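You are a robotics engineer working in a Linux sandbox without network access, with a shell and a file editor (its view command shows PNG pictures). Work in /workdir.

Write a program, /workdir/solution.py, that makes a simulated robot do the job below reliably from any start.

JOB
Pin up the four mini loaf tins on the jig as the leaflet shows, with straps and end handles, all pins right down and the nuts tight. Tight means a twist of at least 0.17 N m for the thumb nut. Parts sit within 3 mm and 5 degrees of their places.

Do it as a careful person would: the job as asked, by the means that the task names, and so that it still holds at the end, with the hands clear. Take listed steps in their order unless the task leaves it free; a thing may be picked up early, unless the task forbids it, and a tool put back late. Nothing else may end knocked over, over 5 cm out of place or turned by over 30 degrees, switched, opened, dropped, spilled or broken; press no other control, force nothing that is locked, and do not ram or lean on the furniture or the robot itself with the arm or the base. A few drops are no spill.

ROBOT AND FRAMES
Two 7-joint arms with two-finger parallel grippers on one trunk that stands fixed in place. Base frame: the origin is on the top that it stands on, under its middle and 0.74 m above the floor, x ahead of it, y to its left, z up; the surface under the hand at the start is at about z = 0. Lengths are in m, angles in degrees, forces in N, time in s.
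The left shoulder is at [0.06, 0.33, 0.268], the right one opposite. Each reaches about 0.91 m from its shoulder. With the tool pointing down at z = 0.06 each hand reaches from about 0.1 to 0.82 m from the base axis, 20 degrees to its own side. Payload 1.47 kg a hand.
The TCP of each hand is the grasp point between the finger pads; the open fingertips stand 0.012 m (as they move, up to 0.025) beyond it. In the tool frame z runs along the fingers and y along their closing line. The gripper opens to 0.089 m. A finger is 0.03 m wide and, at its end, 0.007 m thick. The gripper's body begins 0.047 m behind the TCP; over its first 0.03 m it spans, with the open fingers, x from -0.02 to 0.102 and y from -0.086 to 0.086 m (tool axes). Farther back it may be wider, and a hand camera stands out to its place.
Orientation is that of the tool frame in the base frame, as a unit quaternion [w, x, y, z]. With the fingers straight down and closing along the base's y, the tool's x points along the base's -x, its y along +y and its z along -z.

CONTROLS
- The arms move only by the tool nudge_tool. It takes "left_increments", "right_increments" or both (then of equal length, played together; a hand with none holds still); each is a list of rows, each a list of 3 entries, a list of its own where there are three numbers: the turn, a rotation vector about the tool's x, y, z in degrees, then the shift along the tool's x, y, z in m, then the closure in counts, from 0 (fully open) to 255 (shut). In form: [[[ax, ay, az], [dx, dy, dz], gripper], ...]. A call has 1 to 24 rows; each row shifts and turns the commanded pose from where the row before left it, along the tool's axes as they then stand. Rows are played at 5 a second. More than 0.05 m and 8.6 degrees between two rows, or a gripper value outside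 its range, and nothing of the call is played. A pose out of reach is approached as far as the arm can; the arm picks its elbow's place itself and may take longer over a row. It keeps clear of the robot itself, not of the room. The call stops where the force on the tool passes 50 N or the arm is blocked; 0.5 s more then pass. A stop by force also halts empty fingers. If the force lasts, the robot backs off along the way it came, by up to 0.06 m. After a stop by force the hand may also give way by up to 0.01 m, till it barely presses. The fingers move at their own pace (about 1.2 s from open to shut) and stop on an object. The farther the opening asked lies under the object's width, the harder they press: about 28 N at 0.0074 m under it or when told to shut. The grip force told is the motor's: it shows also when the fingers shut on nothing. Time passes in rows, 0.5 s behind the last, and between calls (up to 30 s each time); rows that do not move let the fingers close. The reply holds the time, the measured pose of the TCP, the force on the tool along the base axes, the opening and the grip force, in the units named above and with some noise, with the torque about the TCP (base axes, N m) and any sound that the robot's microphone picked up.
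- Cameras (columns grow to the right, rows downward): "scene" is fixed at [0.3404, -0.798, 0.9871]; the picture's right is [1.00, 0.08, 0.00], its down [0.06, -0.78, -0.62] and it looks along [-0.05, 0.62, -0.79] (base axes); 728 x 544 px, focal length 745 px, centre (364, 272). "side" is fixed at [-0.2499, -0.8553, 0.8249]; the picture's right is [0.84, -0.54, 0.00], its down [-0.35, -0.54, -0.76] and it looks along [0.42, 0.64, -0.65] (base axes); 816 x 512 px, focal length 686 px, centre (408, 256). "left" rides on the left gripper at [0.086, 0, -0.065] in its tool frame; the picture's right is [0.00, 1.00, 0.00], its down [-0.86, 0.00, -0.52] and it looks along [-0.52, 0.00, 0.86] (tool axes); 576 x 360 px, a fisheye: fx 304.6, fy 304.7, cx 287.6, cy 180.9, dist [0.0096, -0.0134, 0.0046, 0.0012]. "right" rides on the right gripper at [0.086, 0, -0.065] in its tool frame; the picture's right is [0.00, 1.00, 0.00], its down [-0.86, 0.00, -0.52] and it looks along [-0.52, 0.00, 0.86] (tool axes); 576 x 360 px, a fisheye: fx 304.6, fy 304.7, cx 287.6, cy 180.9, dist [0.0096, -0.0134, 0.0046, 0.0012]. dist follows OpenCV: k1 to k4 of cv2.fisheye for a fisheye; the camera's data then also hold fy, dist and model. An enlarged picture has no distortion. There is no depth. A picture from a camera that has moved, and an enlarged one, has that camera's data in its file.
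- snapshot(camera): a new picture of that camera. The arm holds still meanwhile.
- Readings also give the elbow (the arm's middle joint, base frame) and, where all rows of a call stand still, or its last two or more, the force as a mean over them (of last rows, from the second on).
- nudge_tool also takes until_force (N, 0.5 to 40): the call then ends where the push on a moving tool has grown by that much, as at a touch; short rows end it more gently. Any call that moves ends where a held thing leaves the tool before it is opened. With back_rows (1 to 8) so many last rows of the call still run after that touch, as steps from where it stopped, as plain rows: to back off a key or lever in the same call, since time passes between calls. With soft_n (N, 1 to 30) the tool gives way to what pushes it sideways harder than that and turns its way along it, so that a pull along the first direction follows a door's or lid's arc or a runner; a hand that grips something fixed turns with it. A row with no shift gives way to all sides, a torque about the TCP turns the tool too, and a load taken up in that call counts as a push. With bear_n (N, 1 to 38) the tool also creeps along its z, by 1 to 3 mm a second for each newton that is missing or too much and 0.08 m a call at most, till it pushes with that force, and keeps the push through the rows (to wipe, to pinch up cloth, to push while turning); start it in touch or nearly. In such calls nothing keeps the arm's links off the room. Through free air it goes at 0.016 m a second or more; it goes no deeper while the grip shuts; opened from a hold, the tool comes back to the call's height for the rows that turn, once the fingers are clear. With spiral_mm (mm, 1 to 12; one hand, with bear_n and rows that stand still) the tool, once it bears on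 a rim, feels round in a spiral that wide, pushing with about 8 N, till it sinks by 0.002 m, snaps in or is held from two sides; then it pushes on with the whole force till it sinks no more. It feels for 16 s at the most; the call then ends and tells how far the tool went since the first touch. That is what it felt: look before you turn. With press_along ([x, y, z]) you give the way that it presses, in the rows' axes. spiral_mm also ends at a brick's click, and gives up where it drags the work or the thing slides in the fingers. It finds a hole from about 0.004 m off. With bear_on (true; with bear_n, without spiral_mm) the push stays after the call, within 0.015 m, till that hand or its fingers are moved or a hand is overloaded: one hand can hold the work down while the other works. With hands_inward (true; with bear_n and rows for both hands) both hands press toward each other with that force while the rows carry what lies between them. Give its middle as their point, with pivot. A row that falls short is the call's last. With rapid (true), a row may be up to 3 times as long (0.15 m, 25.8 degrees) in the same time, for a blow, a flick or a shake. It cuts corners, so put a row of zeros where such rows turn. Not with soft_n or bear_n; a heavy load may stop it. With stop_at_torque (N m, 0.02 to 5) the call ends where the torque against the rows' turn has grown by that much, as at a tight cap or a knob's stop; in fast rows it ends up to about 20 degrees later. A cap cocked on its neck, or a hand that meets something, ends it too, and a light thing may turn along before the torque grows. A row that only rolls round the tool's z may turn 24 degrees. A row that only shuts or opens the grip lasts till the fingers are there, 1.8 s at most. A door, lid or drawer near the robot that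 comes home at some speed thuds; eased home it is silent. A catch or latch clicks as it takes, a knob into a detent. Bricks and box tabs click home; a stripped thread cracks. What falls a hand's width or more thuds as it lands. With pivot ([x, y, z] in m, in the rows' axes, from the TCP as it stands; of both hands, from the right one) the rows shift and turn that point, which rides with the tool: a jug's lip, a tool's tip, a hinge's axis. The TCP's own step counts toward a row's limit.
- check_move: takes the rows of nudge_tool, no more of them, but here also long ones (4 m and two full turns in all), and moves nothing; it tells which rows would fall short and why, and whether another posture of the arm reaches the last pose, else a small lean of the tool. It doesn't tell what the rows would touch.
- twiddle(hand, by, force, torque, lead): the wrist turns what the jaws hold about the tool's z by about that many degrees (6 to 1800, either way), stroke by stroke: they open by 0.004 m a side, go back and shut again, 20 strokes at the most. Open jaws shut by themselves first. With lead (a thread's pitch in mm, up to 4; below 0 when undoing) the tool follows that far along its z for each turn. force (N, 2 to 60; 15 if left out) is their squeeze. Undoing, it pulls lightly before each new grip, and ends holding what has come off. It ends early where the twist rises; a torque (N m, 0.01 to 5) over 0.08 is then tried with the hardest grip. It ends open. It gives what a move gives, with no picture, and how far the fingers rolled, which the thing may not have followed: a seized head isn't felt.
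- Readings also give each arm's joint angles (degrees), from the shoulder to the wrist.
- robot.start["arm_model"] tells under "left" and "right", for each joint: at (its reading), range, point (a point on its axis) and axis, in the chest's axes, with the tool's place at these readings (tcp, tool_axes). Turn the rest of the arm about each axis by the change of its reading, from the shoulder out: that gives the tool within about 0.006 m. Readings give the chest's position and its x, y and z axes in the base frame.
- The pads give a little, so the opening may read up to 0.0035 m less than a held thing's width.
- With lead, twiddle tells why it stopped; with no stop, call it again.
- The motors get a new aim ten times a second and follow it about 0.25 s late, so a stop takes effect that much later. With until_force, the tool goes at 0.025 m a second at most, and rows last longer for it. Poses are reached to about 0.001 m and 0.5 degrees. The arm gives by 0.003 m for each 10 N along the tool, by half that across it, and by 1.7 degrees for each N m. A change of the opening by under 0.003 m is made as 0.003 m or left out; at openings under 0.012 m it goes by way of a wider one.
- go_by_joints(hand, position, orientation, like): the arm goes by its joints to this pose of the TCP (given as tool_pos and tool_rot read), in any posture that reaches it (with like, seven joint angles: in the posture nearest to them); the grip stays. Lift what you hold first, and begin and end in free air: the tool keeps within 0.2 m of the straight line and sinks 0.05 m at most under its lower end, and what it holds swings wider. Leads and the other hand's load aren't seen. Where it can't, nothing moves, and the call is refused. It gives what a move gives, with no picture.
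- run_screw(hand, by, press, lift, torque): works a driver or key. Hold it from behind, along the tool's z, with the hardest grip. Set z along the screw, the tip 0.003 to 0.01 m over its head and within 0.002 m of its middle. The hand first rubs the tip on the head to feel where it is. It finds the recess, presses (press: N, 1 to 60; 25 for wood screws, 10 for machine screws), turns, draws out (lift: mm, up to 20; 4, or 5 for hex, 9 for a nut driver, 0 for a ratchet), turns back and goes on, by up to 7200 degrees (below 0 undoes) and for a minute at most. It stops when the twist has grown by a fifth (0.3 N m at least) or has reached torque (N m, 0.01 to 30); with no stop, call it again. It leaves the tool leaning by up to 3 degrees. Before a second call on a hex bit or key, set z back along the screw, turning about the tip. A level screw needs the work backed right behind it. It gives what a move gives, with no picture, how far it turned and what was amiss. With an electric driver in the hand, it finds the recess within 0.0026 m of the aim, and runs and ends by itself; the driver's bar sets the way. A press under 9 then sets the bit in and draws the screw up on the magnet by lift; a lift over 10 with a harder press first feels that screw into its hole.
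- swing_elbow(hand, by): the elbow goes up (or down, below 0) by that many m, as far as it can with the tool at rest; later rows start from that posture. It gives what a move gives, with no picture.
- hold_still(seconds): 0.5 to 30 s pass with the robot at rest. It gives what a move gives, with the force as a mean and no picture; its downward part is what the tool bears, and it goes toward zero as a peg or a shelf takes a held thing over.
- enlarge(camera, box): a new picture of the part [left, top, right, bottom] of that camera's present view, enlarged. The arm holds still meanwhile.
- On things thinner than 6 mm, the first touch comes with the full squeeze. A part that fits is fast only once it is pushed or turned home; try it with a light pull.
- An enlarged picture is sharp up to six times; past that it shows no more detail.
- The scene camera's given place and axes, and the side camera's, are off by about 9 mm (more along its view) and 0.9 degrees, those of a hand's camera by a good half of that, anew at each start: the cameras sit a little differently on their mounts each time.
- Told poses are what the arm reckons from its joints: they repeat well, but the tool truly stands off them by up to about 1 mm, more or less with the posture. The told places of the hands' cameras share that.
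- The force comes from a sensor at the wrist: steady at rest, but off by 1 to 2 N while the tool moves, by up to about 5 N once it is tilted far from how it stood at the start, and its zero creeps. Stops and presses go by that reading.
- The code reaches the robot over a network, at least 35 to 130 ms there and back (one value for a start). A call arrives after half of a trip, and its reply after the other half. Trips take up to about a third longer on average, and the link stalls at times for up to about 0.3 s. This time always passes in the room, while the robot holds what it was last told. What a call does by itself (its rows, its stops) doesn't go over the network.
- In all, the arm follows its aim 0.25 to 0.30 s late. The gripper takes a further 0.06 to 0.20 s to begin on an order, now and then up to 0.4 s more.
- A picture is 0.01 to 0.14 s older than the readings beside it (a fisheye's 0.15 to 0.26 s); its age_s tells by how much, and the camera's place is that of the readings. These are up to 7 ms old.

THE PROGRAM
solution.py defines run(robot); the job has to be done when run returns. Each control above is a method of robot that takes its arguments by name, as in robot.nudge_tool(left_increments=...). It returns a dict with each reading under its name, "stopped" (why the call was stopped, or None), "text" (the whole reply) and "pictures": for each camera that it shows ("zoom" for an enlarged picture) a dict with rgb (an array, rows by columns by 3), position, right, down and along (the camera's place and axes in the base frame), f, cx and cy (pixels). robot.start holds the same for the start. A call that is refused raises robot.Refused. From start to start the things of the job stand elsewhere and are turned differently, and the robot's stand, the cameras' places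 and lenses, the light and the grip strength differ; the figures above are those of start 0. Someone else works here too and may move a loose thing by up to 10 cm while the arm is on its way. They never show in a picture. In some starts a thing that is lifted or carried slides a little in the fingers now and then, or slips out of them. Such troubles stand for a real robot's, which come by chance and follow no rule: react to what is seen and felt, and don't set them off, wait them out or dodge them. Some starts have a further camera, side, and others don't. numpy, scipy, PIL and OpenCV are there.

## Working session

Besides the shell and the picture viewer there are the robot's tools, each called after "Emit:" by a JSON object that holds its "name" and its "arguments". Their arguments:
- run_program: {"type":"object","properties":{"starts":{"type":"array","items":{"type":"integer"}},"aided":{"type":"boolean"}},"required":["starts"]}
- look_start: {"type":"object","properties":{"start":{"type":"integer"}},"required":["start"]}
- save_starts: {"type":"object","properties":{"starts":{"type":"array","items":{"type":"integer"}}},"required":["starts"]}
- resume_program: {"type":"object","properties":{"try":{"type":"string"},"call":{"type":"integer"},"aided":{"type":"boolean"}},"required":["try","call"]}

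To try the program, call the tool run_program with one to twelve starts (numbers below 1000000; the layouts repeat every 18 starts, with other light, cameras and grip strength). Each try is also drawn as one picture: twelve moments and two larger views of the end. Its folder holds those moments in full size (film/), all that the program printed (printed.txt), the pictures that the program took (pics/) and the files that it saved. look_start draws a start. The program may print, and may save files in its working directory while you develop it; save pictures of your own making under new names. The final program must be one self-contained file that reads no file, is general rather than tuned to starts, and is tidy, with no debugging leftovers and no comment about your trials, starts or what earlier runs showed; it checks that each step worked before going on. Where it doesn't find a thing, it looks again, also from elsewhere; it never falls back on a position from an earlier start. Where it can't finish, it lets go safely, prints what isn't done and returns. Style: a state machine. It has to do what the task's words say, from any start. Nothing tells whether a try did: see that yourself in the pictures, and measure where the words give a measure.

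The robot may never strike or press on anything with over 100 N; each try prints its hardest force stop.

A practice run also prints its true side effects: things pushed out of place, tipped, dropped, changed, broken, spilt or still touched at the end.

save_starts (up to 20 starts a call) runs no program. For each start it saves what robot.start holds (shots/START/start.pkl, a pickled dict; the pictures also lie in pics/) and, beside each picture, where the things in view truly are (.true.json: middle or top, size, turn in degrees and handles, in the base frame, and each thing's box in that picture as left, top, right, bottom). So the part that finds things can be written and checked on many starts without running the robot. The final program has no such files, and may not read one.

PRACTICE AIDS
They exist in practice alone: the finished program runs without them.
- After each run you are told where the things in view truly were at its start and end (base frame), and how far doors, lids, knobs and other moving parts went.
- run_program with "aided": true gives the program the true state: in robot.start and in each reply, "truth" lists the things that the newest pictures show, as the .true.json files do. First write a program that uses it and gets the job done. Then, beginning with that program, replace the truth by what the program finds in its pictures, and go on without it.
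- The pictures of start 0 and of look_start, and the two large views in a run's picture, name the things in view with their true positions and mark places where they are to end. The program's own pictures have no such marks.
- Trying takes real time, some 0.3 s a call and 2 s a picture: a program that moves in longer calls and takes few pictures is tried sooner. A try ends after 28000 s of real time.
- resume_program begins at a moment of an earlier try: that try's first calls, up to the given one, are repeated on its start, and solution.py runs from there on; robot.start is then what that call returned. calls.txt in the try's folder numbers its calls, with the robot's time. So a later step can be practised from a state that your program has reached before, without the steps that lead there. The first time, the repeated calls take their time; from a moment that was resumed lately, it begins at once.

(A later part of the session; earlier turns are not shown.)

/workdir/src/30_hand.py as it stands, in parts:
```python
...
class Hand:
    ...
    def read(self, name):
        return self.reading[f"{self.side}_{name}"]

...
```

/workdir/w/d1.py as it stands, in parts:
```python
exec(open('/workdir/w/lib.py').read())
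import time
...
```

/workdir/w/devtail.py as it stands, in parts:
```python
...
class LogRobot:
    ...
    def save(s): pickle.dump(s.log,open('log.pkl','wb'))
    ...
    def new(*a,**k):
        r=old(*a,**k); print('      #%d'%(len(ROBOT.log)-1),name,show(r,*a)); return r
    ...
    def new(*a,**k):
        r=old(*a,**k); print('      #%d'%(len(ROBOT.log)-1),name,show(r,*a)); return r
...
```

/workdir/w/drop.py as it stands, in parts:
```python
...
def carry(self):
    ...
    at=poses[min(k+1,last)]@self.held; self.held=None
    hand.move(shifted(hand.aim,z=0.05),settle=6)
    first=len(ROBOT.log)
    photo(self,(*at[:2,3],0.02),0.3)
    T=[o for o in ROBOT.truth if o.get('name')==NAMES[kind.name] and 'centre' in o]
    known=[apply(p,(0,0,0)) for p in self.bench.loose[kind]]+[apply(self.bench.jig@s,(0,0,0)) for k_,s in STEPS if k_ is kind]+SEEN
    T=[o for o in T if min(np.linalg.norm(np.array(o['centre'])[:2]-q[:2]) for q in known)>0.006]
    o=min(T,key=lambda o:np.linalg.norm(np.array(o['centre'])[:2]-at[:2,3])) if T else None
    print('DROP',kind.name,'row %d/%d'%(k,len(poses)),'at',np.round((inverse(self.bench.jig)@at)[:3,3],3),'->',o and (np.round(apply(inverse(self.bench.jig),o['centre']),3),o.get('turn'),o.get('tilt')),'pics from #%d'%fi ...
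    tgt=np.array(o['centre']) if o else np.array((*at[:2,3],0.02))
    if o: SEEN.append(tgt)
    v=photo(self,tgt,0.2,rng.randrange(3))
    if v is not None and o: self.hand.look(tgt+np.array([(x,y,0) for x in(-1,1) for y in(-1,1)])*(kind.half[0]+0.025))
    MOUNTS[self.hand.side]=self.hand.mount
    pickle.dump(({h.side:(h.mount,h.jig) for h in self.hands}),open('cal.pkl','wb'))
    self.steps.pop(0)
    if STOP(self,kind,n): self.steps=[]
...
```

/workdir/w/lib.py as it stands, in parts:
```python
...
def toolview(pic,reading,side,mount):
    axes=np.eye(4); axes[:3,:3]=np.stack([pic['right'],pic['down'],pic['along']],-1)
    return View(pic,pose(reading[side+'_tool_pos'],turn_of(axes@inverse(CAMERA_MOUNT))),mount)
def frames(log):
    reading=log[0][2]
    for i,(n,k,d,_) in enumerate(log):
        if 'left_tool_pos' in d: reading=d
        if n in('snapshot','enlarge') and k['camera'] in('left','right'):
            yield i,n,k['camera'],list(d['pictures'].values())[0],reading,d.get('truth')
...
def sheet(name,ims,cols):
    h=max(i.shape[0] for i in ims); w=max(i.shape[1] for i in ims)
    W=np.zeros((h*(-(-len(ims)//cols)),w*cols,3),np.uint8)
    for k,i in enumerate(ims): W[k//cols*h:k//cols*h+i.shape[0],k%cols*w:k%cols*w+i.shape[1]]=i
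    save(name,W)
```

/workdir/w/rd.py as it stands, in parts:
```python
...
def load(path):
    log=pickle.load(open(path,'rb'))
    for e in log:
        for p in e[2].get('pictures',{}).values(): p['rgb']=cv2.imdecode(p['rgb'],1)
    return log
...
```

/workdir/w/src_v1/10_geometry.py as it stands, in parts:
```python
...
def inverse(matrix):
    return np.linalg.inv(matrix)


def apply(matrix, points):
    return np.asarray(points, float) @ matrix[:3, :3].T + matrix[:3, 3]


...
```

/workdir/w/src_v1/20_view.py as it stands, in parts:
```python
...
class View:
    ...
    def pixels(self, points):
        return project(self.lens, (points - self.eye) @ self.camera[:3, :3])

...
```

```bash
cd /workdir; for s in 2 7 8 10 11 18 35; do echo "== $s"; grep DROP runs/014_start$s/out.txt | sed 's/array//; s/pics from//; s/  */ /g' | cut -c6-150; done; echo; tail -45 runs/014_start6/out.txt | cut -c1-150 | head -24
```

```text
== 2
pin row 6/10 at [-0.032 -0.143 0.11 ] -> (([ 0.006, -0.231, 0.007]), None, 90) #296
pin row 2/10 at [ 0.032 -0.22 0.091] -> (([ 0.073, -0.23 , 0.007]), None, 90) #315
pin row 6/16 at [-0.102 -0.091 0.073] -> (([-0.103, -0.109, 0.007]), None, 90) #334
pin row 0/21 at [-0.053 -0.28 0.072] -> (([-0.058, -0.283, 0.032]), None, 90) #353
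pin row 0/21 at [-0.106 -0.244 0.073] -> (([-0.114, -0.179, 0.007]), None, 90) #372
pin row 3/22 at [ 0.057 -0.243 0.073] -> (([ 0.059, -0.268, 0.007]), None, 90) #391
pin row 0/26 at [-0.006 -0.243 0.073] -> (([-0.022, -0.246, 0.032]), None, 90) #439
pin row 7/24 at [ 0.105 -0.136 0.073] -> (([ 0.1 , -0.143, 0.007]), None, 90) #458
end handle row 3/10 at [-0. -0.231 0.04 ] -> (([ 0.071, -0.236, 0.024]), None, 20) #480
end handle row 16/47 at [ 0.14 -0.282 0.04 ] -> (([ 0.147, -0.281, 0.007]), None, 0) #501
thumb nut row 8/10 at [-0.032 -0.176 0.088] -> None #526
thumb nut row 0/12 at [-0.066 -0.319 0.04 ] -> None #547
thumb nut row 0/27 at [-0.018 -0.319 0.04 ] -> None #568
thumb nut row 21/27 at [0.113 0.176 0.099] -> None #588
== 7
pin row 7/13 at [-0.032 -0.194 0.11 ] -> (([-0.02 , -0.211, 0.007]), None, 90) #156
pin row 0/13 at [-0.002 -0.274 0.074] -> (([ 0.002, -0.272, 0.032]), None, 90) #177
pin row 5/19 at [-0.1 -0.195 0.073] -> (([-0.113, -0.22 , 0.007]), None, 90) #197
pin row 0/19 at [ 0.022 -0.244 0.073] -> (([-0.019, -0.255, 0.025]), None, 0) #222
pin row 0/29 at [ 0.003 -0.287 0.073] -> (([-0.002, -0.265, 0.032]), None, 90) #243
pin row 0/27 at [-0.081 -0.285 0.073] -> (([-0.077, -0.277, 0.032]), None, 90) #264
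== 8
pin row 3/13 at [-0.038 -0.231 0.073] -> (([-0.052, -0.228, 0.006]), None, 90) #169
pin row 8/13 at [ 0.032 -0.168 0.11 ] -> (([ 0.035, -0.22 , 0.01 ]), None, 58) #190
pin row 8/19 at [-0.105 -0.117 0.073] -> (([-0.1 , -0.131, 0.006]), None, 90) #211
pin row 9/19 at [ 0.105 -0.091 0.073] -> (([ 0.102, -0.134, 0.006]), None, 90) #236
pin row 27/29 at [-0.032 0.039 0.09 ] -> (([-0.025, 0.038, 0.069]), None, 100) #259
pin row 5/27 at [-0.004 -0.254 0.072] -> (([ 0.007, -0.246, 0.031]), None, 90) #281
pin row 3/30 at [-0.099 -0.239 0.072] -> (([-0.184, -0.206, 0.006]), None, 90) #300
pin row 22/30 at [0.102 0.117 0.073] -> (([0.08 , 0.08 , 0.006]), None, 90) #325
end handle row 1/11 at [ 0.049 -0.262 0.04 ] -> (([ 0.091, -0.268, 0.008]), None, 0) #348
end handle row 17/45 at [ 0.14 -0.279 0.04 ] -> (([ 0.143, -0.267, 0.01 ]), None, 3) #369
thumb nut row 4/11 at [-0.032 -0.228 0.04 ] -> None #391
thumb nut row 0/11 at [-0.031 -0.313 0.04 ] -> None #412
thumb nut row 11/34 at [ 0.108 -0.2 0.04 ] -> None #431
thumb nut row 22/32 at [0.108 0.118 0.04 ] -> None #451
== 10
pin row 9/13 at [-0.032 -0.143 0.11 ] -> (([-0.009, -0.211, 0.02 ]), None, 180) #187
pin row 2/13 at [ 0.015 -0.247 0.073] -> None #208
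pin row 10/19 at [-0.105 -0.065 0.073] -> None #229
pin row 13/19 at [ 0.105 -0.039 0.11 ] -> None #253
pin row 17/29 at [-0.086 -0.047 0.073] -> None #272
pin row 6/27 at [ 0.015 -0.249 0.073] -> None #296
pin row 4/30 at [-0.103 -0.238 0.073] -> None #315
pin row 0/30 at [-0.081 -0.248 0.074] -> (([-0.036, -0.22 , 0.007]), None, 90) #338
end handle row 6/13 at [-0. -0.261 0.07 ] -> (([ 0.02 , -0.272, 0.034]), None, 0) #364
end handle row 0/41 at [ 0.174 -0.259 0.041] -> (([ 0.192, -0.258, 0.009]), None, 0) #384
thumb nut row 0/11 at [-0.085 -0.314 0.04 ] -> None #407
== 11
tin row 0/38 at [0.128 0.415 0.05 ] -> (([0.126, 0.43 , 0.021]), None, 0) #62
tin row 17/22 at [ 0.058 -0.039 0.09 ] -> (([ 0.135, -0.032, 0.038]), None, 0) #81
tin row 0/15 at [-0.041 0.306 0.05 ] -> (([-0.062, 0.327, 0.021]), None, 0) #100
tin row 3/24 at [0.087 0.378 0.05 ] -> (([0.054, 0.392, 0.021]), None, 0) #127
== 18
tin row 21/26 at [ 0.058 -0.117 0.09 ] -> (([ 0.116, -0.112, 0.039]), None, 0) #59
tin row 12/29 at [0.146 0.155 0.05 ] -> (([0.139, 0.192, 0.03 ]), None, 18) #81
tin row 9/29 at [0.161 0.299 0.05 ] -> (([0.164, 0.327, 0.022]), None, 0) #136
tin row 0/14 at [0.11 0.306 0.05 ] -> (([0.116, 0.308, 0.022]), None, 0) #169
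strap row 2/13 at [ 0.105 -0. 0.03 ] -> (([ 0.114, -0. , 0.019]), None, 0) #212
== 35
tin row 7/31 at [0.122 0.279 0.05 ] -> (([0.084, 0.321, 0.034]), None, 58) #41

 202.2 #144 search 
      #148 spot []
 206.1 #148 search 
      #151 spot []
 212.5 #151 search 
      #154 spot [[0.416, 0.252]]
 219.0 #154 approach 
 219.0 #154 search 
      #157 spot [[0.414, 0.254]]
 226.0 #157 approach 
 229.0 #158 search 
      #163 spot []
 237.2 #163 search 
      #168 spot []
 247.1 #168 search 
      #172 spot []
 255.1 #172 search 
      #176 spot []
 264.4 #176 search 
      #180 spot [[0.416, 0.253]]
 270.6 #180 approach 
 270.6 #180 search 
      #184 spot []
 279.1 #184 search 
```

```bash
cd /workdir && python3 - <<'E'
from PIL import Image
W=Image.new('RGB',(1280,1200))
for k,s in enumerate([2,8,10,18,35,11]):
    im=Image.open(f'runs/014_start{s}/film.png'); w,h=im.size
    W.paste(im.crop((0,600,640,1000)),(k%2*640,k//2*400))
W.save('w/m1.png')
E
```

```text
(no output)
```

View /workdir/w/m1.png

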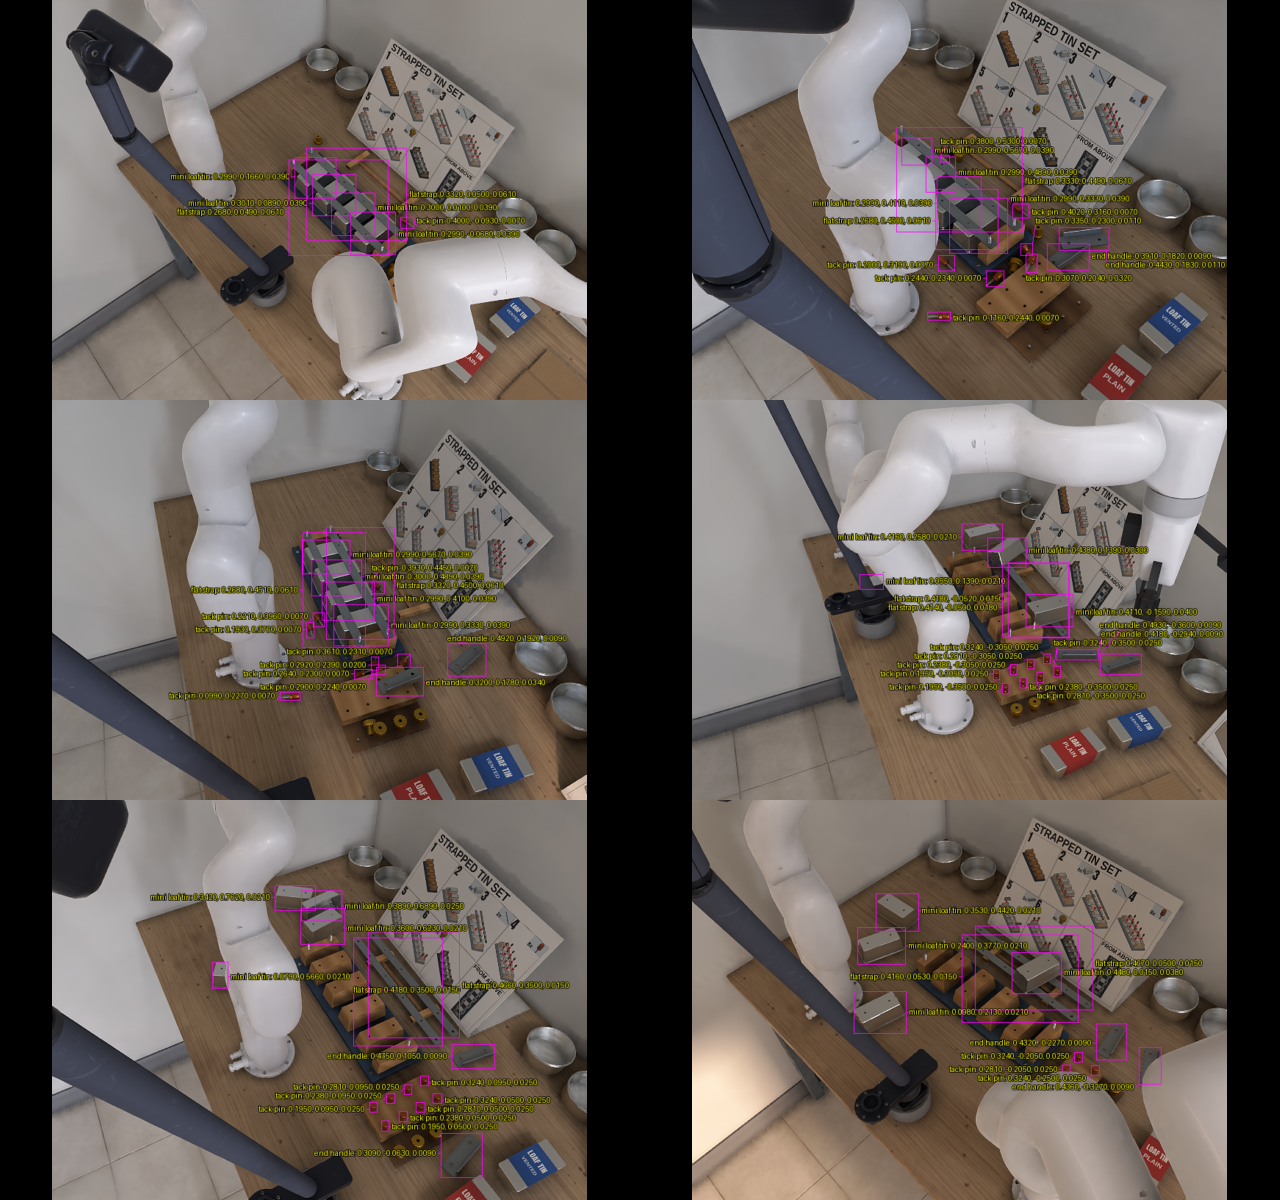

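```bash
cd /workdir && cat > w/t10.py <<'E'
exec(open('/workdir/w/lib.py').read())
ims=[]
for r,lo in(('014_start8',545-160),('014_start2',520),('014_start10',400)):
    L=load('/workdir/runs/%s/log.pkl'%r)
    F=[f for f in frames(L) if f[0]>=lo and f[1]=='snapshot']
    print(r,[f[0] for f in F])
    for f in F:
        im=f[3]['rgb'].copy(); cv2.putText(im,r[4:]+' #%d'%f[0],(5,15),0,0.5,(255,255,0),1); ims.append((r,f[0],im))
pick=[('014_start8',i) for i in (398,417,436,457)]
sel=[im for r,i,im in ims if r!='014_start10'][1::2][:8]+[im for r,i,im in ims if r=='014_start10'][1:2]
sheet('/workdir/w/m1.png',[cv2.resize(i,None,fx=0.85,fy=0.85,interpolation=cv2.INTER_AREA) for i in sel],3)
E
cat w/rd.py | head -20; python3 w/t10.py
```

```text
import pickle, numpy as np, cv2
from scipy.spatial.transform import Rotation as Rot
np.set_printoptions(precision=4,suppress=True,linewidth=200)
def q2R(q): return Rot.from_quat([q[1],q[2],q[3],q[0]]).as_matrix()
def load(path):
    log=pickle.load(open(path,'rb'))
    for e in log:
        for p in e[2].get('pictures',{}).values(): p['rgb']=cv2.imdecode(p['rgb'],1)
    return log
def proj(c,P,dr=(0,0,0),dt=(0,0,0)):
    C=Rot.from_matrix(np.array([c['right'],c['down'],c['along']]).T).as_matrix()
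    Mnom=Rot.from_euler('zxy',[90,0,-31.13],degrees=True).as_matrix()
    pos=c['position']+C@Mnom.T@np.array(dt); C=C@Rot.from_rotvec(dr,degrees=True).as_matrix()
    q=(P-pos)@C
    if c.get('model')=='fisheye':
        r=np.hypot(q[...,0],q[...,1]); th=np.arctan2(r,q[...,2]); k=c['dist']
        d=th*(1+k[0]*th**2+k[1]*th**4+k[2]*th**6+k[3]*th**8)/np.maximum(r,1e-9)
        return np.stack([c['f']*q[...,0]*d+c['cx'],c['fy']*q[...,1]*d+c['cy']],-1)
    return np.stack([c['f']*q[...,0]/q[...,2]+c['cx'],c['f']*q[...,1]/q[...,2]+c['cy']],-1)
def ortho(c,x0,x1,y0,y1,z,res,grid=0.05,**k):
014_start8 [395, 399, 416, 419, 434, 437, 454, 458]
014_start2 [529, 532, 550, 554, 571, 574, 591, 594]
014_start10 [411, 415]
```

View /workdir/w/m1.png

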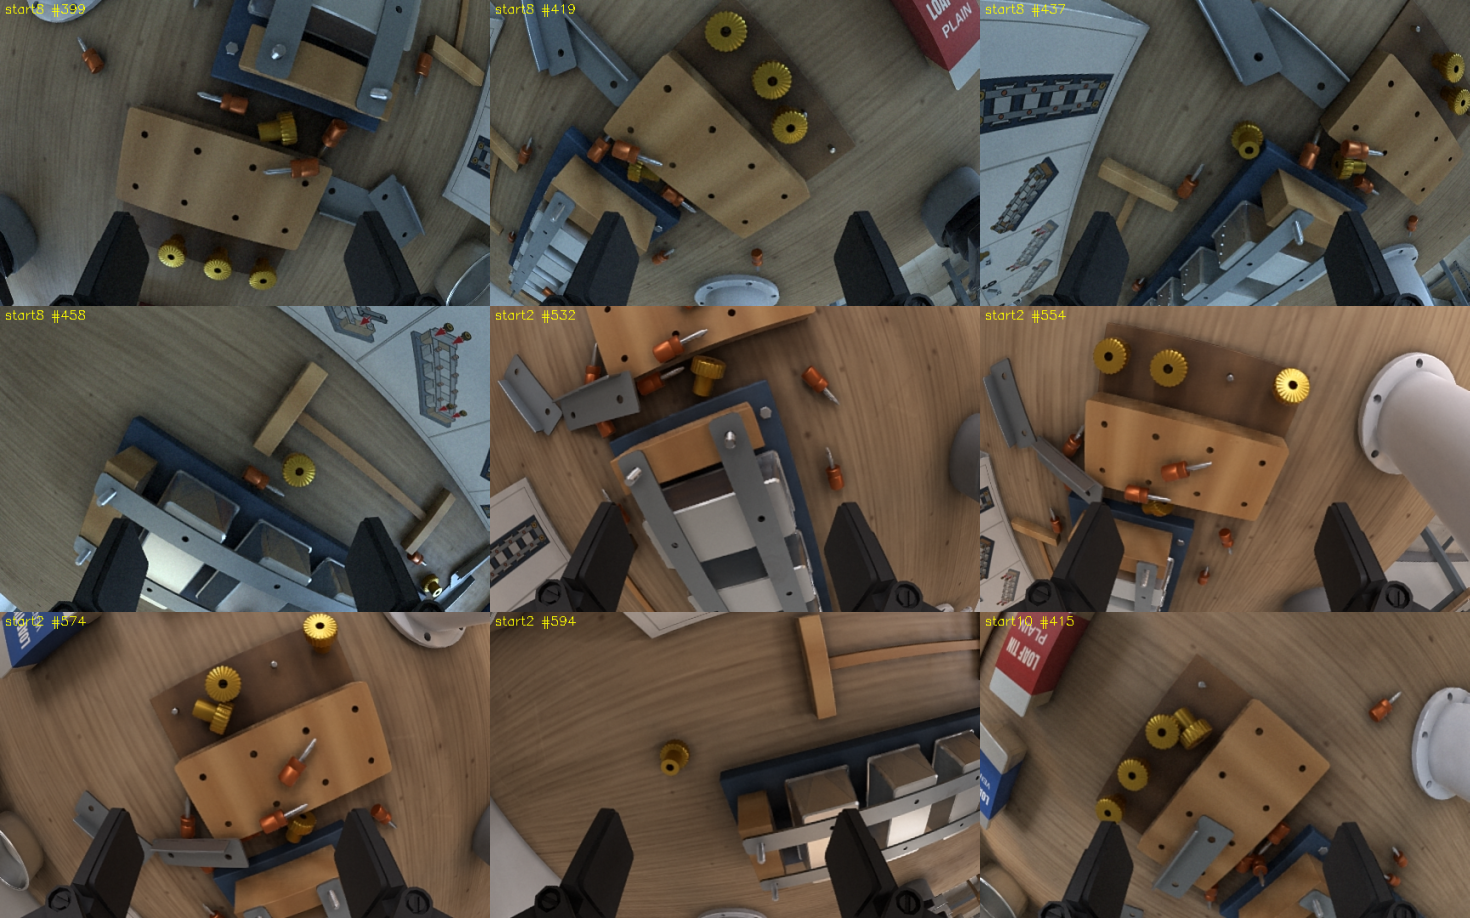

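```bash
cd /workdir && cat >> w/lib.py <<'E'
def run_views(r):
    L=load('/workdir/runs/%s/log.pkl'%r); cal=pickle.load(open('/workdir/runs/%s/cal.pkl'%r,'rb'))
    return {f[0]:(toolview(f[3],f[4],f[2],cal[f[2]][0]),cal[f[2]][1],f[5],f[4][f[2]+'_width'],f[1]) for f in frames(L)}
def ortho(view,jig,x0,x1,y0,y1,z,res=0.0005):
    y,x=np.meshgrid(np.arange(y1,y0,-res),np.arange(x1,x0,-res))
    px=view.pixels(apply(jig,np.stack([x,y,0*x+z],-1))).astype(np.float32)
    im=cv2.remap(view.lens['rgb'],px,None,cv2.INTER_CUBIC); im=np.clip(255*(im/255.)**0.7,0,255).astype(np.uint8)
    for g in np.arange(np.ceil(x0/.02)*.02,x1,.02):
        r=int(round((x1-g)/res)); im[r:r+1,::4]=(0,255,255); cv2.putText(im,'%d'%round(g*1000),(0,r),0,.35,(255,255,0))
    for g in np.arange(np.ceil(y0/.02)*.02,y1,.02):
        c=int(round((y1-g)/res)); im[::4,c:c+1]=(0,255,255); cv2.putText(im,'%d'%round(g*1000),(c,10),0,.35,(255,255,0))
    cv2.putText(im,'z=%g eye %s'%(z,np.round(apply(inverse(jig),view.eye),2)),(30,im.shape[0]-5),0,.45,(255,255,255))
    return im
E
cat > w/t11.py <<'E'
exec(open('/workdir/w/lib.py').read())
V=run_views('014_start2')
v=lambda i:V[i][:2]
sheet('/workdir/w/m1.png',[ortho(*v(554),-.14,.08,-.39,-.17,.025),ortho(*v(554),-.14,.08,-.39,-.17,.004),ortho(*v(532),-.1,.12,-.28,-.06,.012),
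 ortho(*v(594),-.02,.2,.02,.24,.012),ortho(*v(594),-.02,.2,.02,.24,.0),ortho(*v(532),-.1,.12,-.28,-.06,.018)],3)
E
python3 w/t11.py
```

```text
(no output)
```

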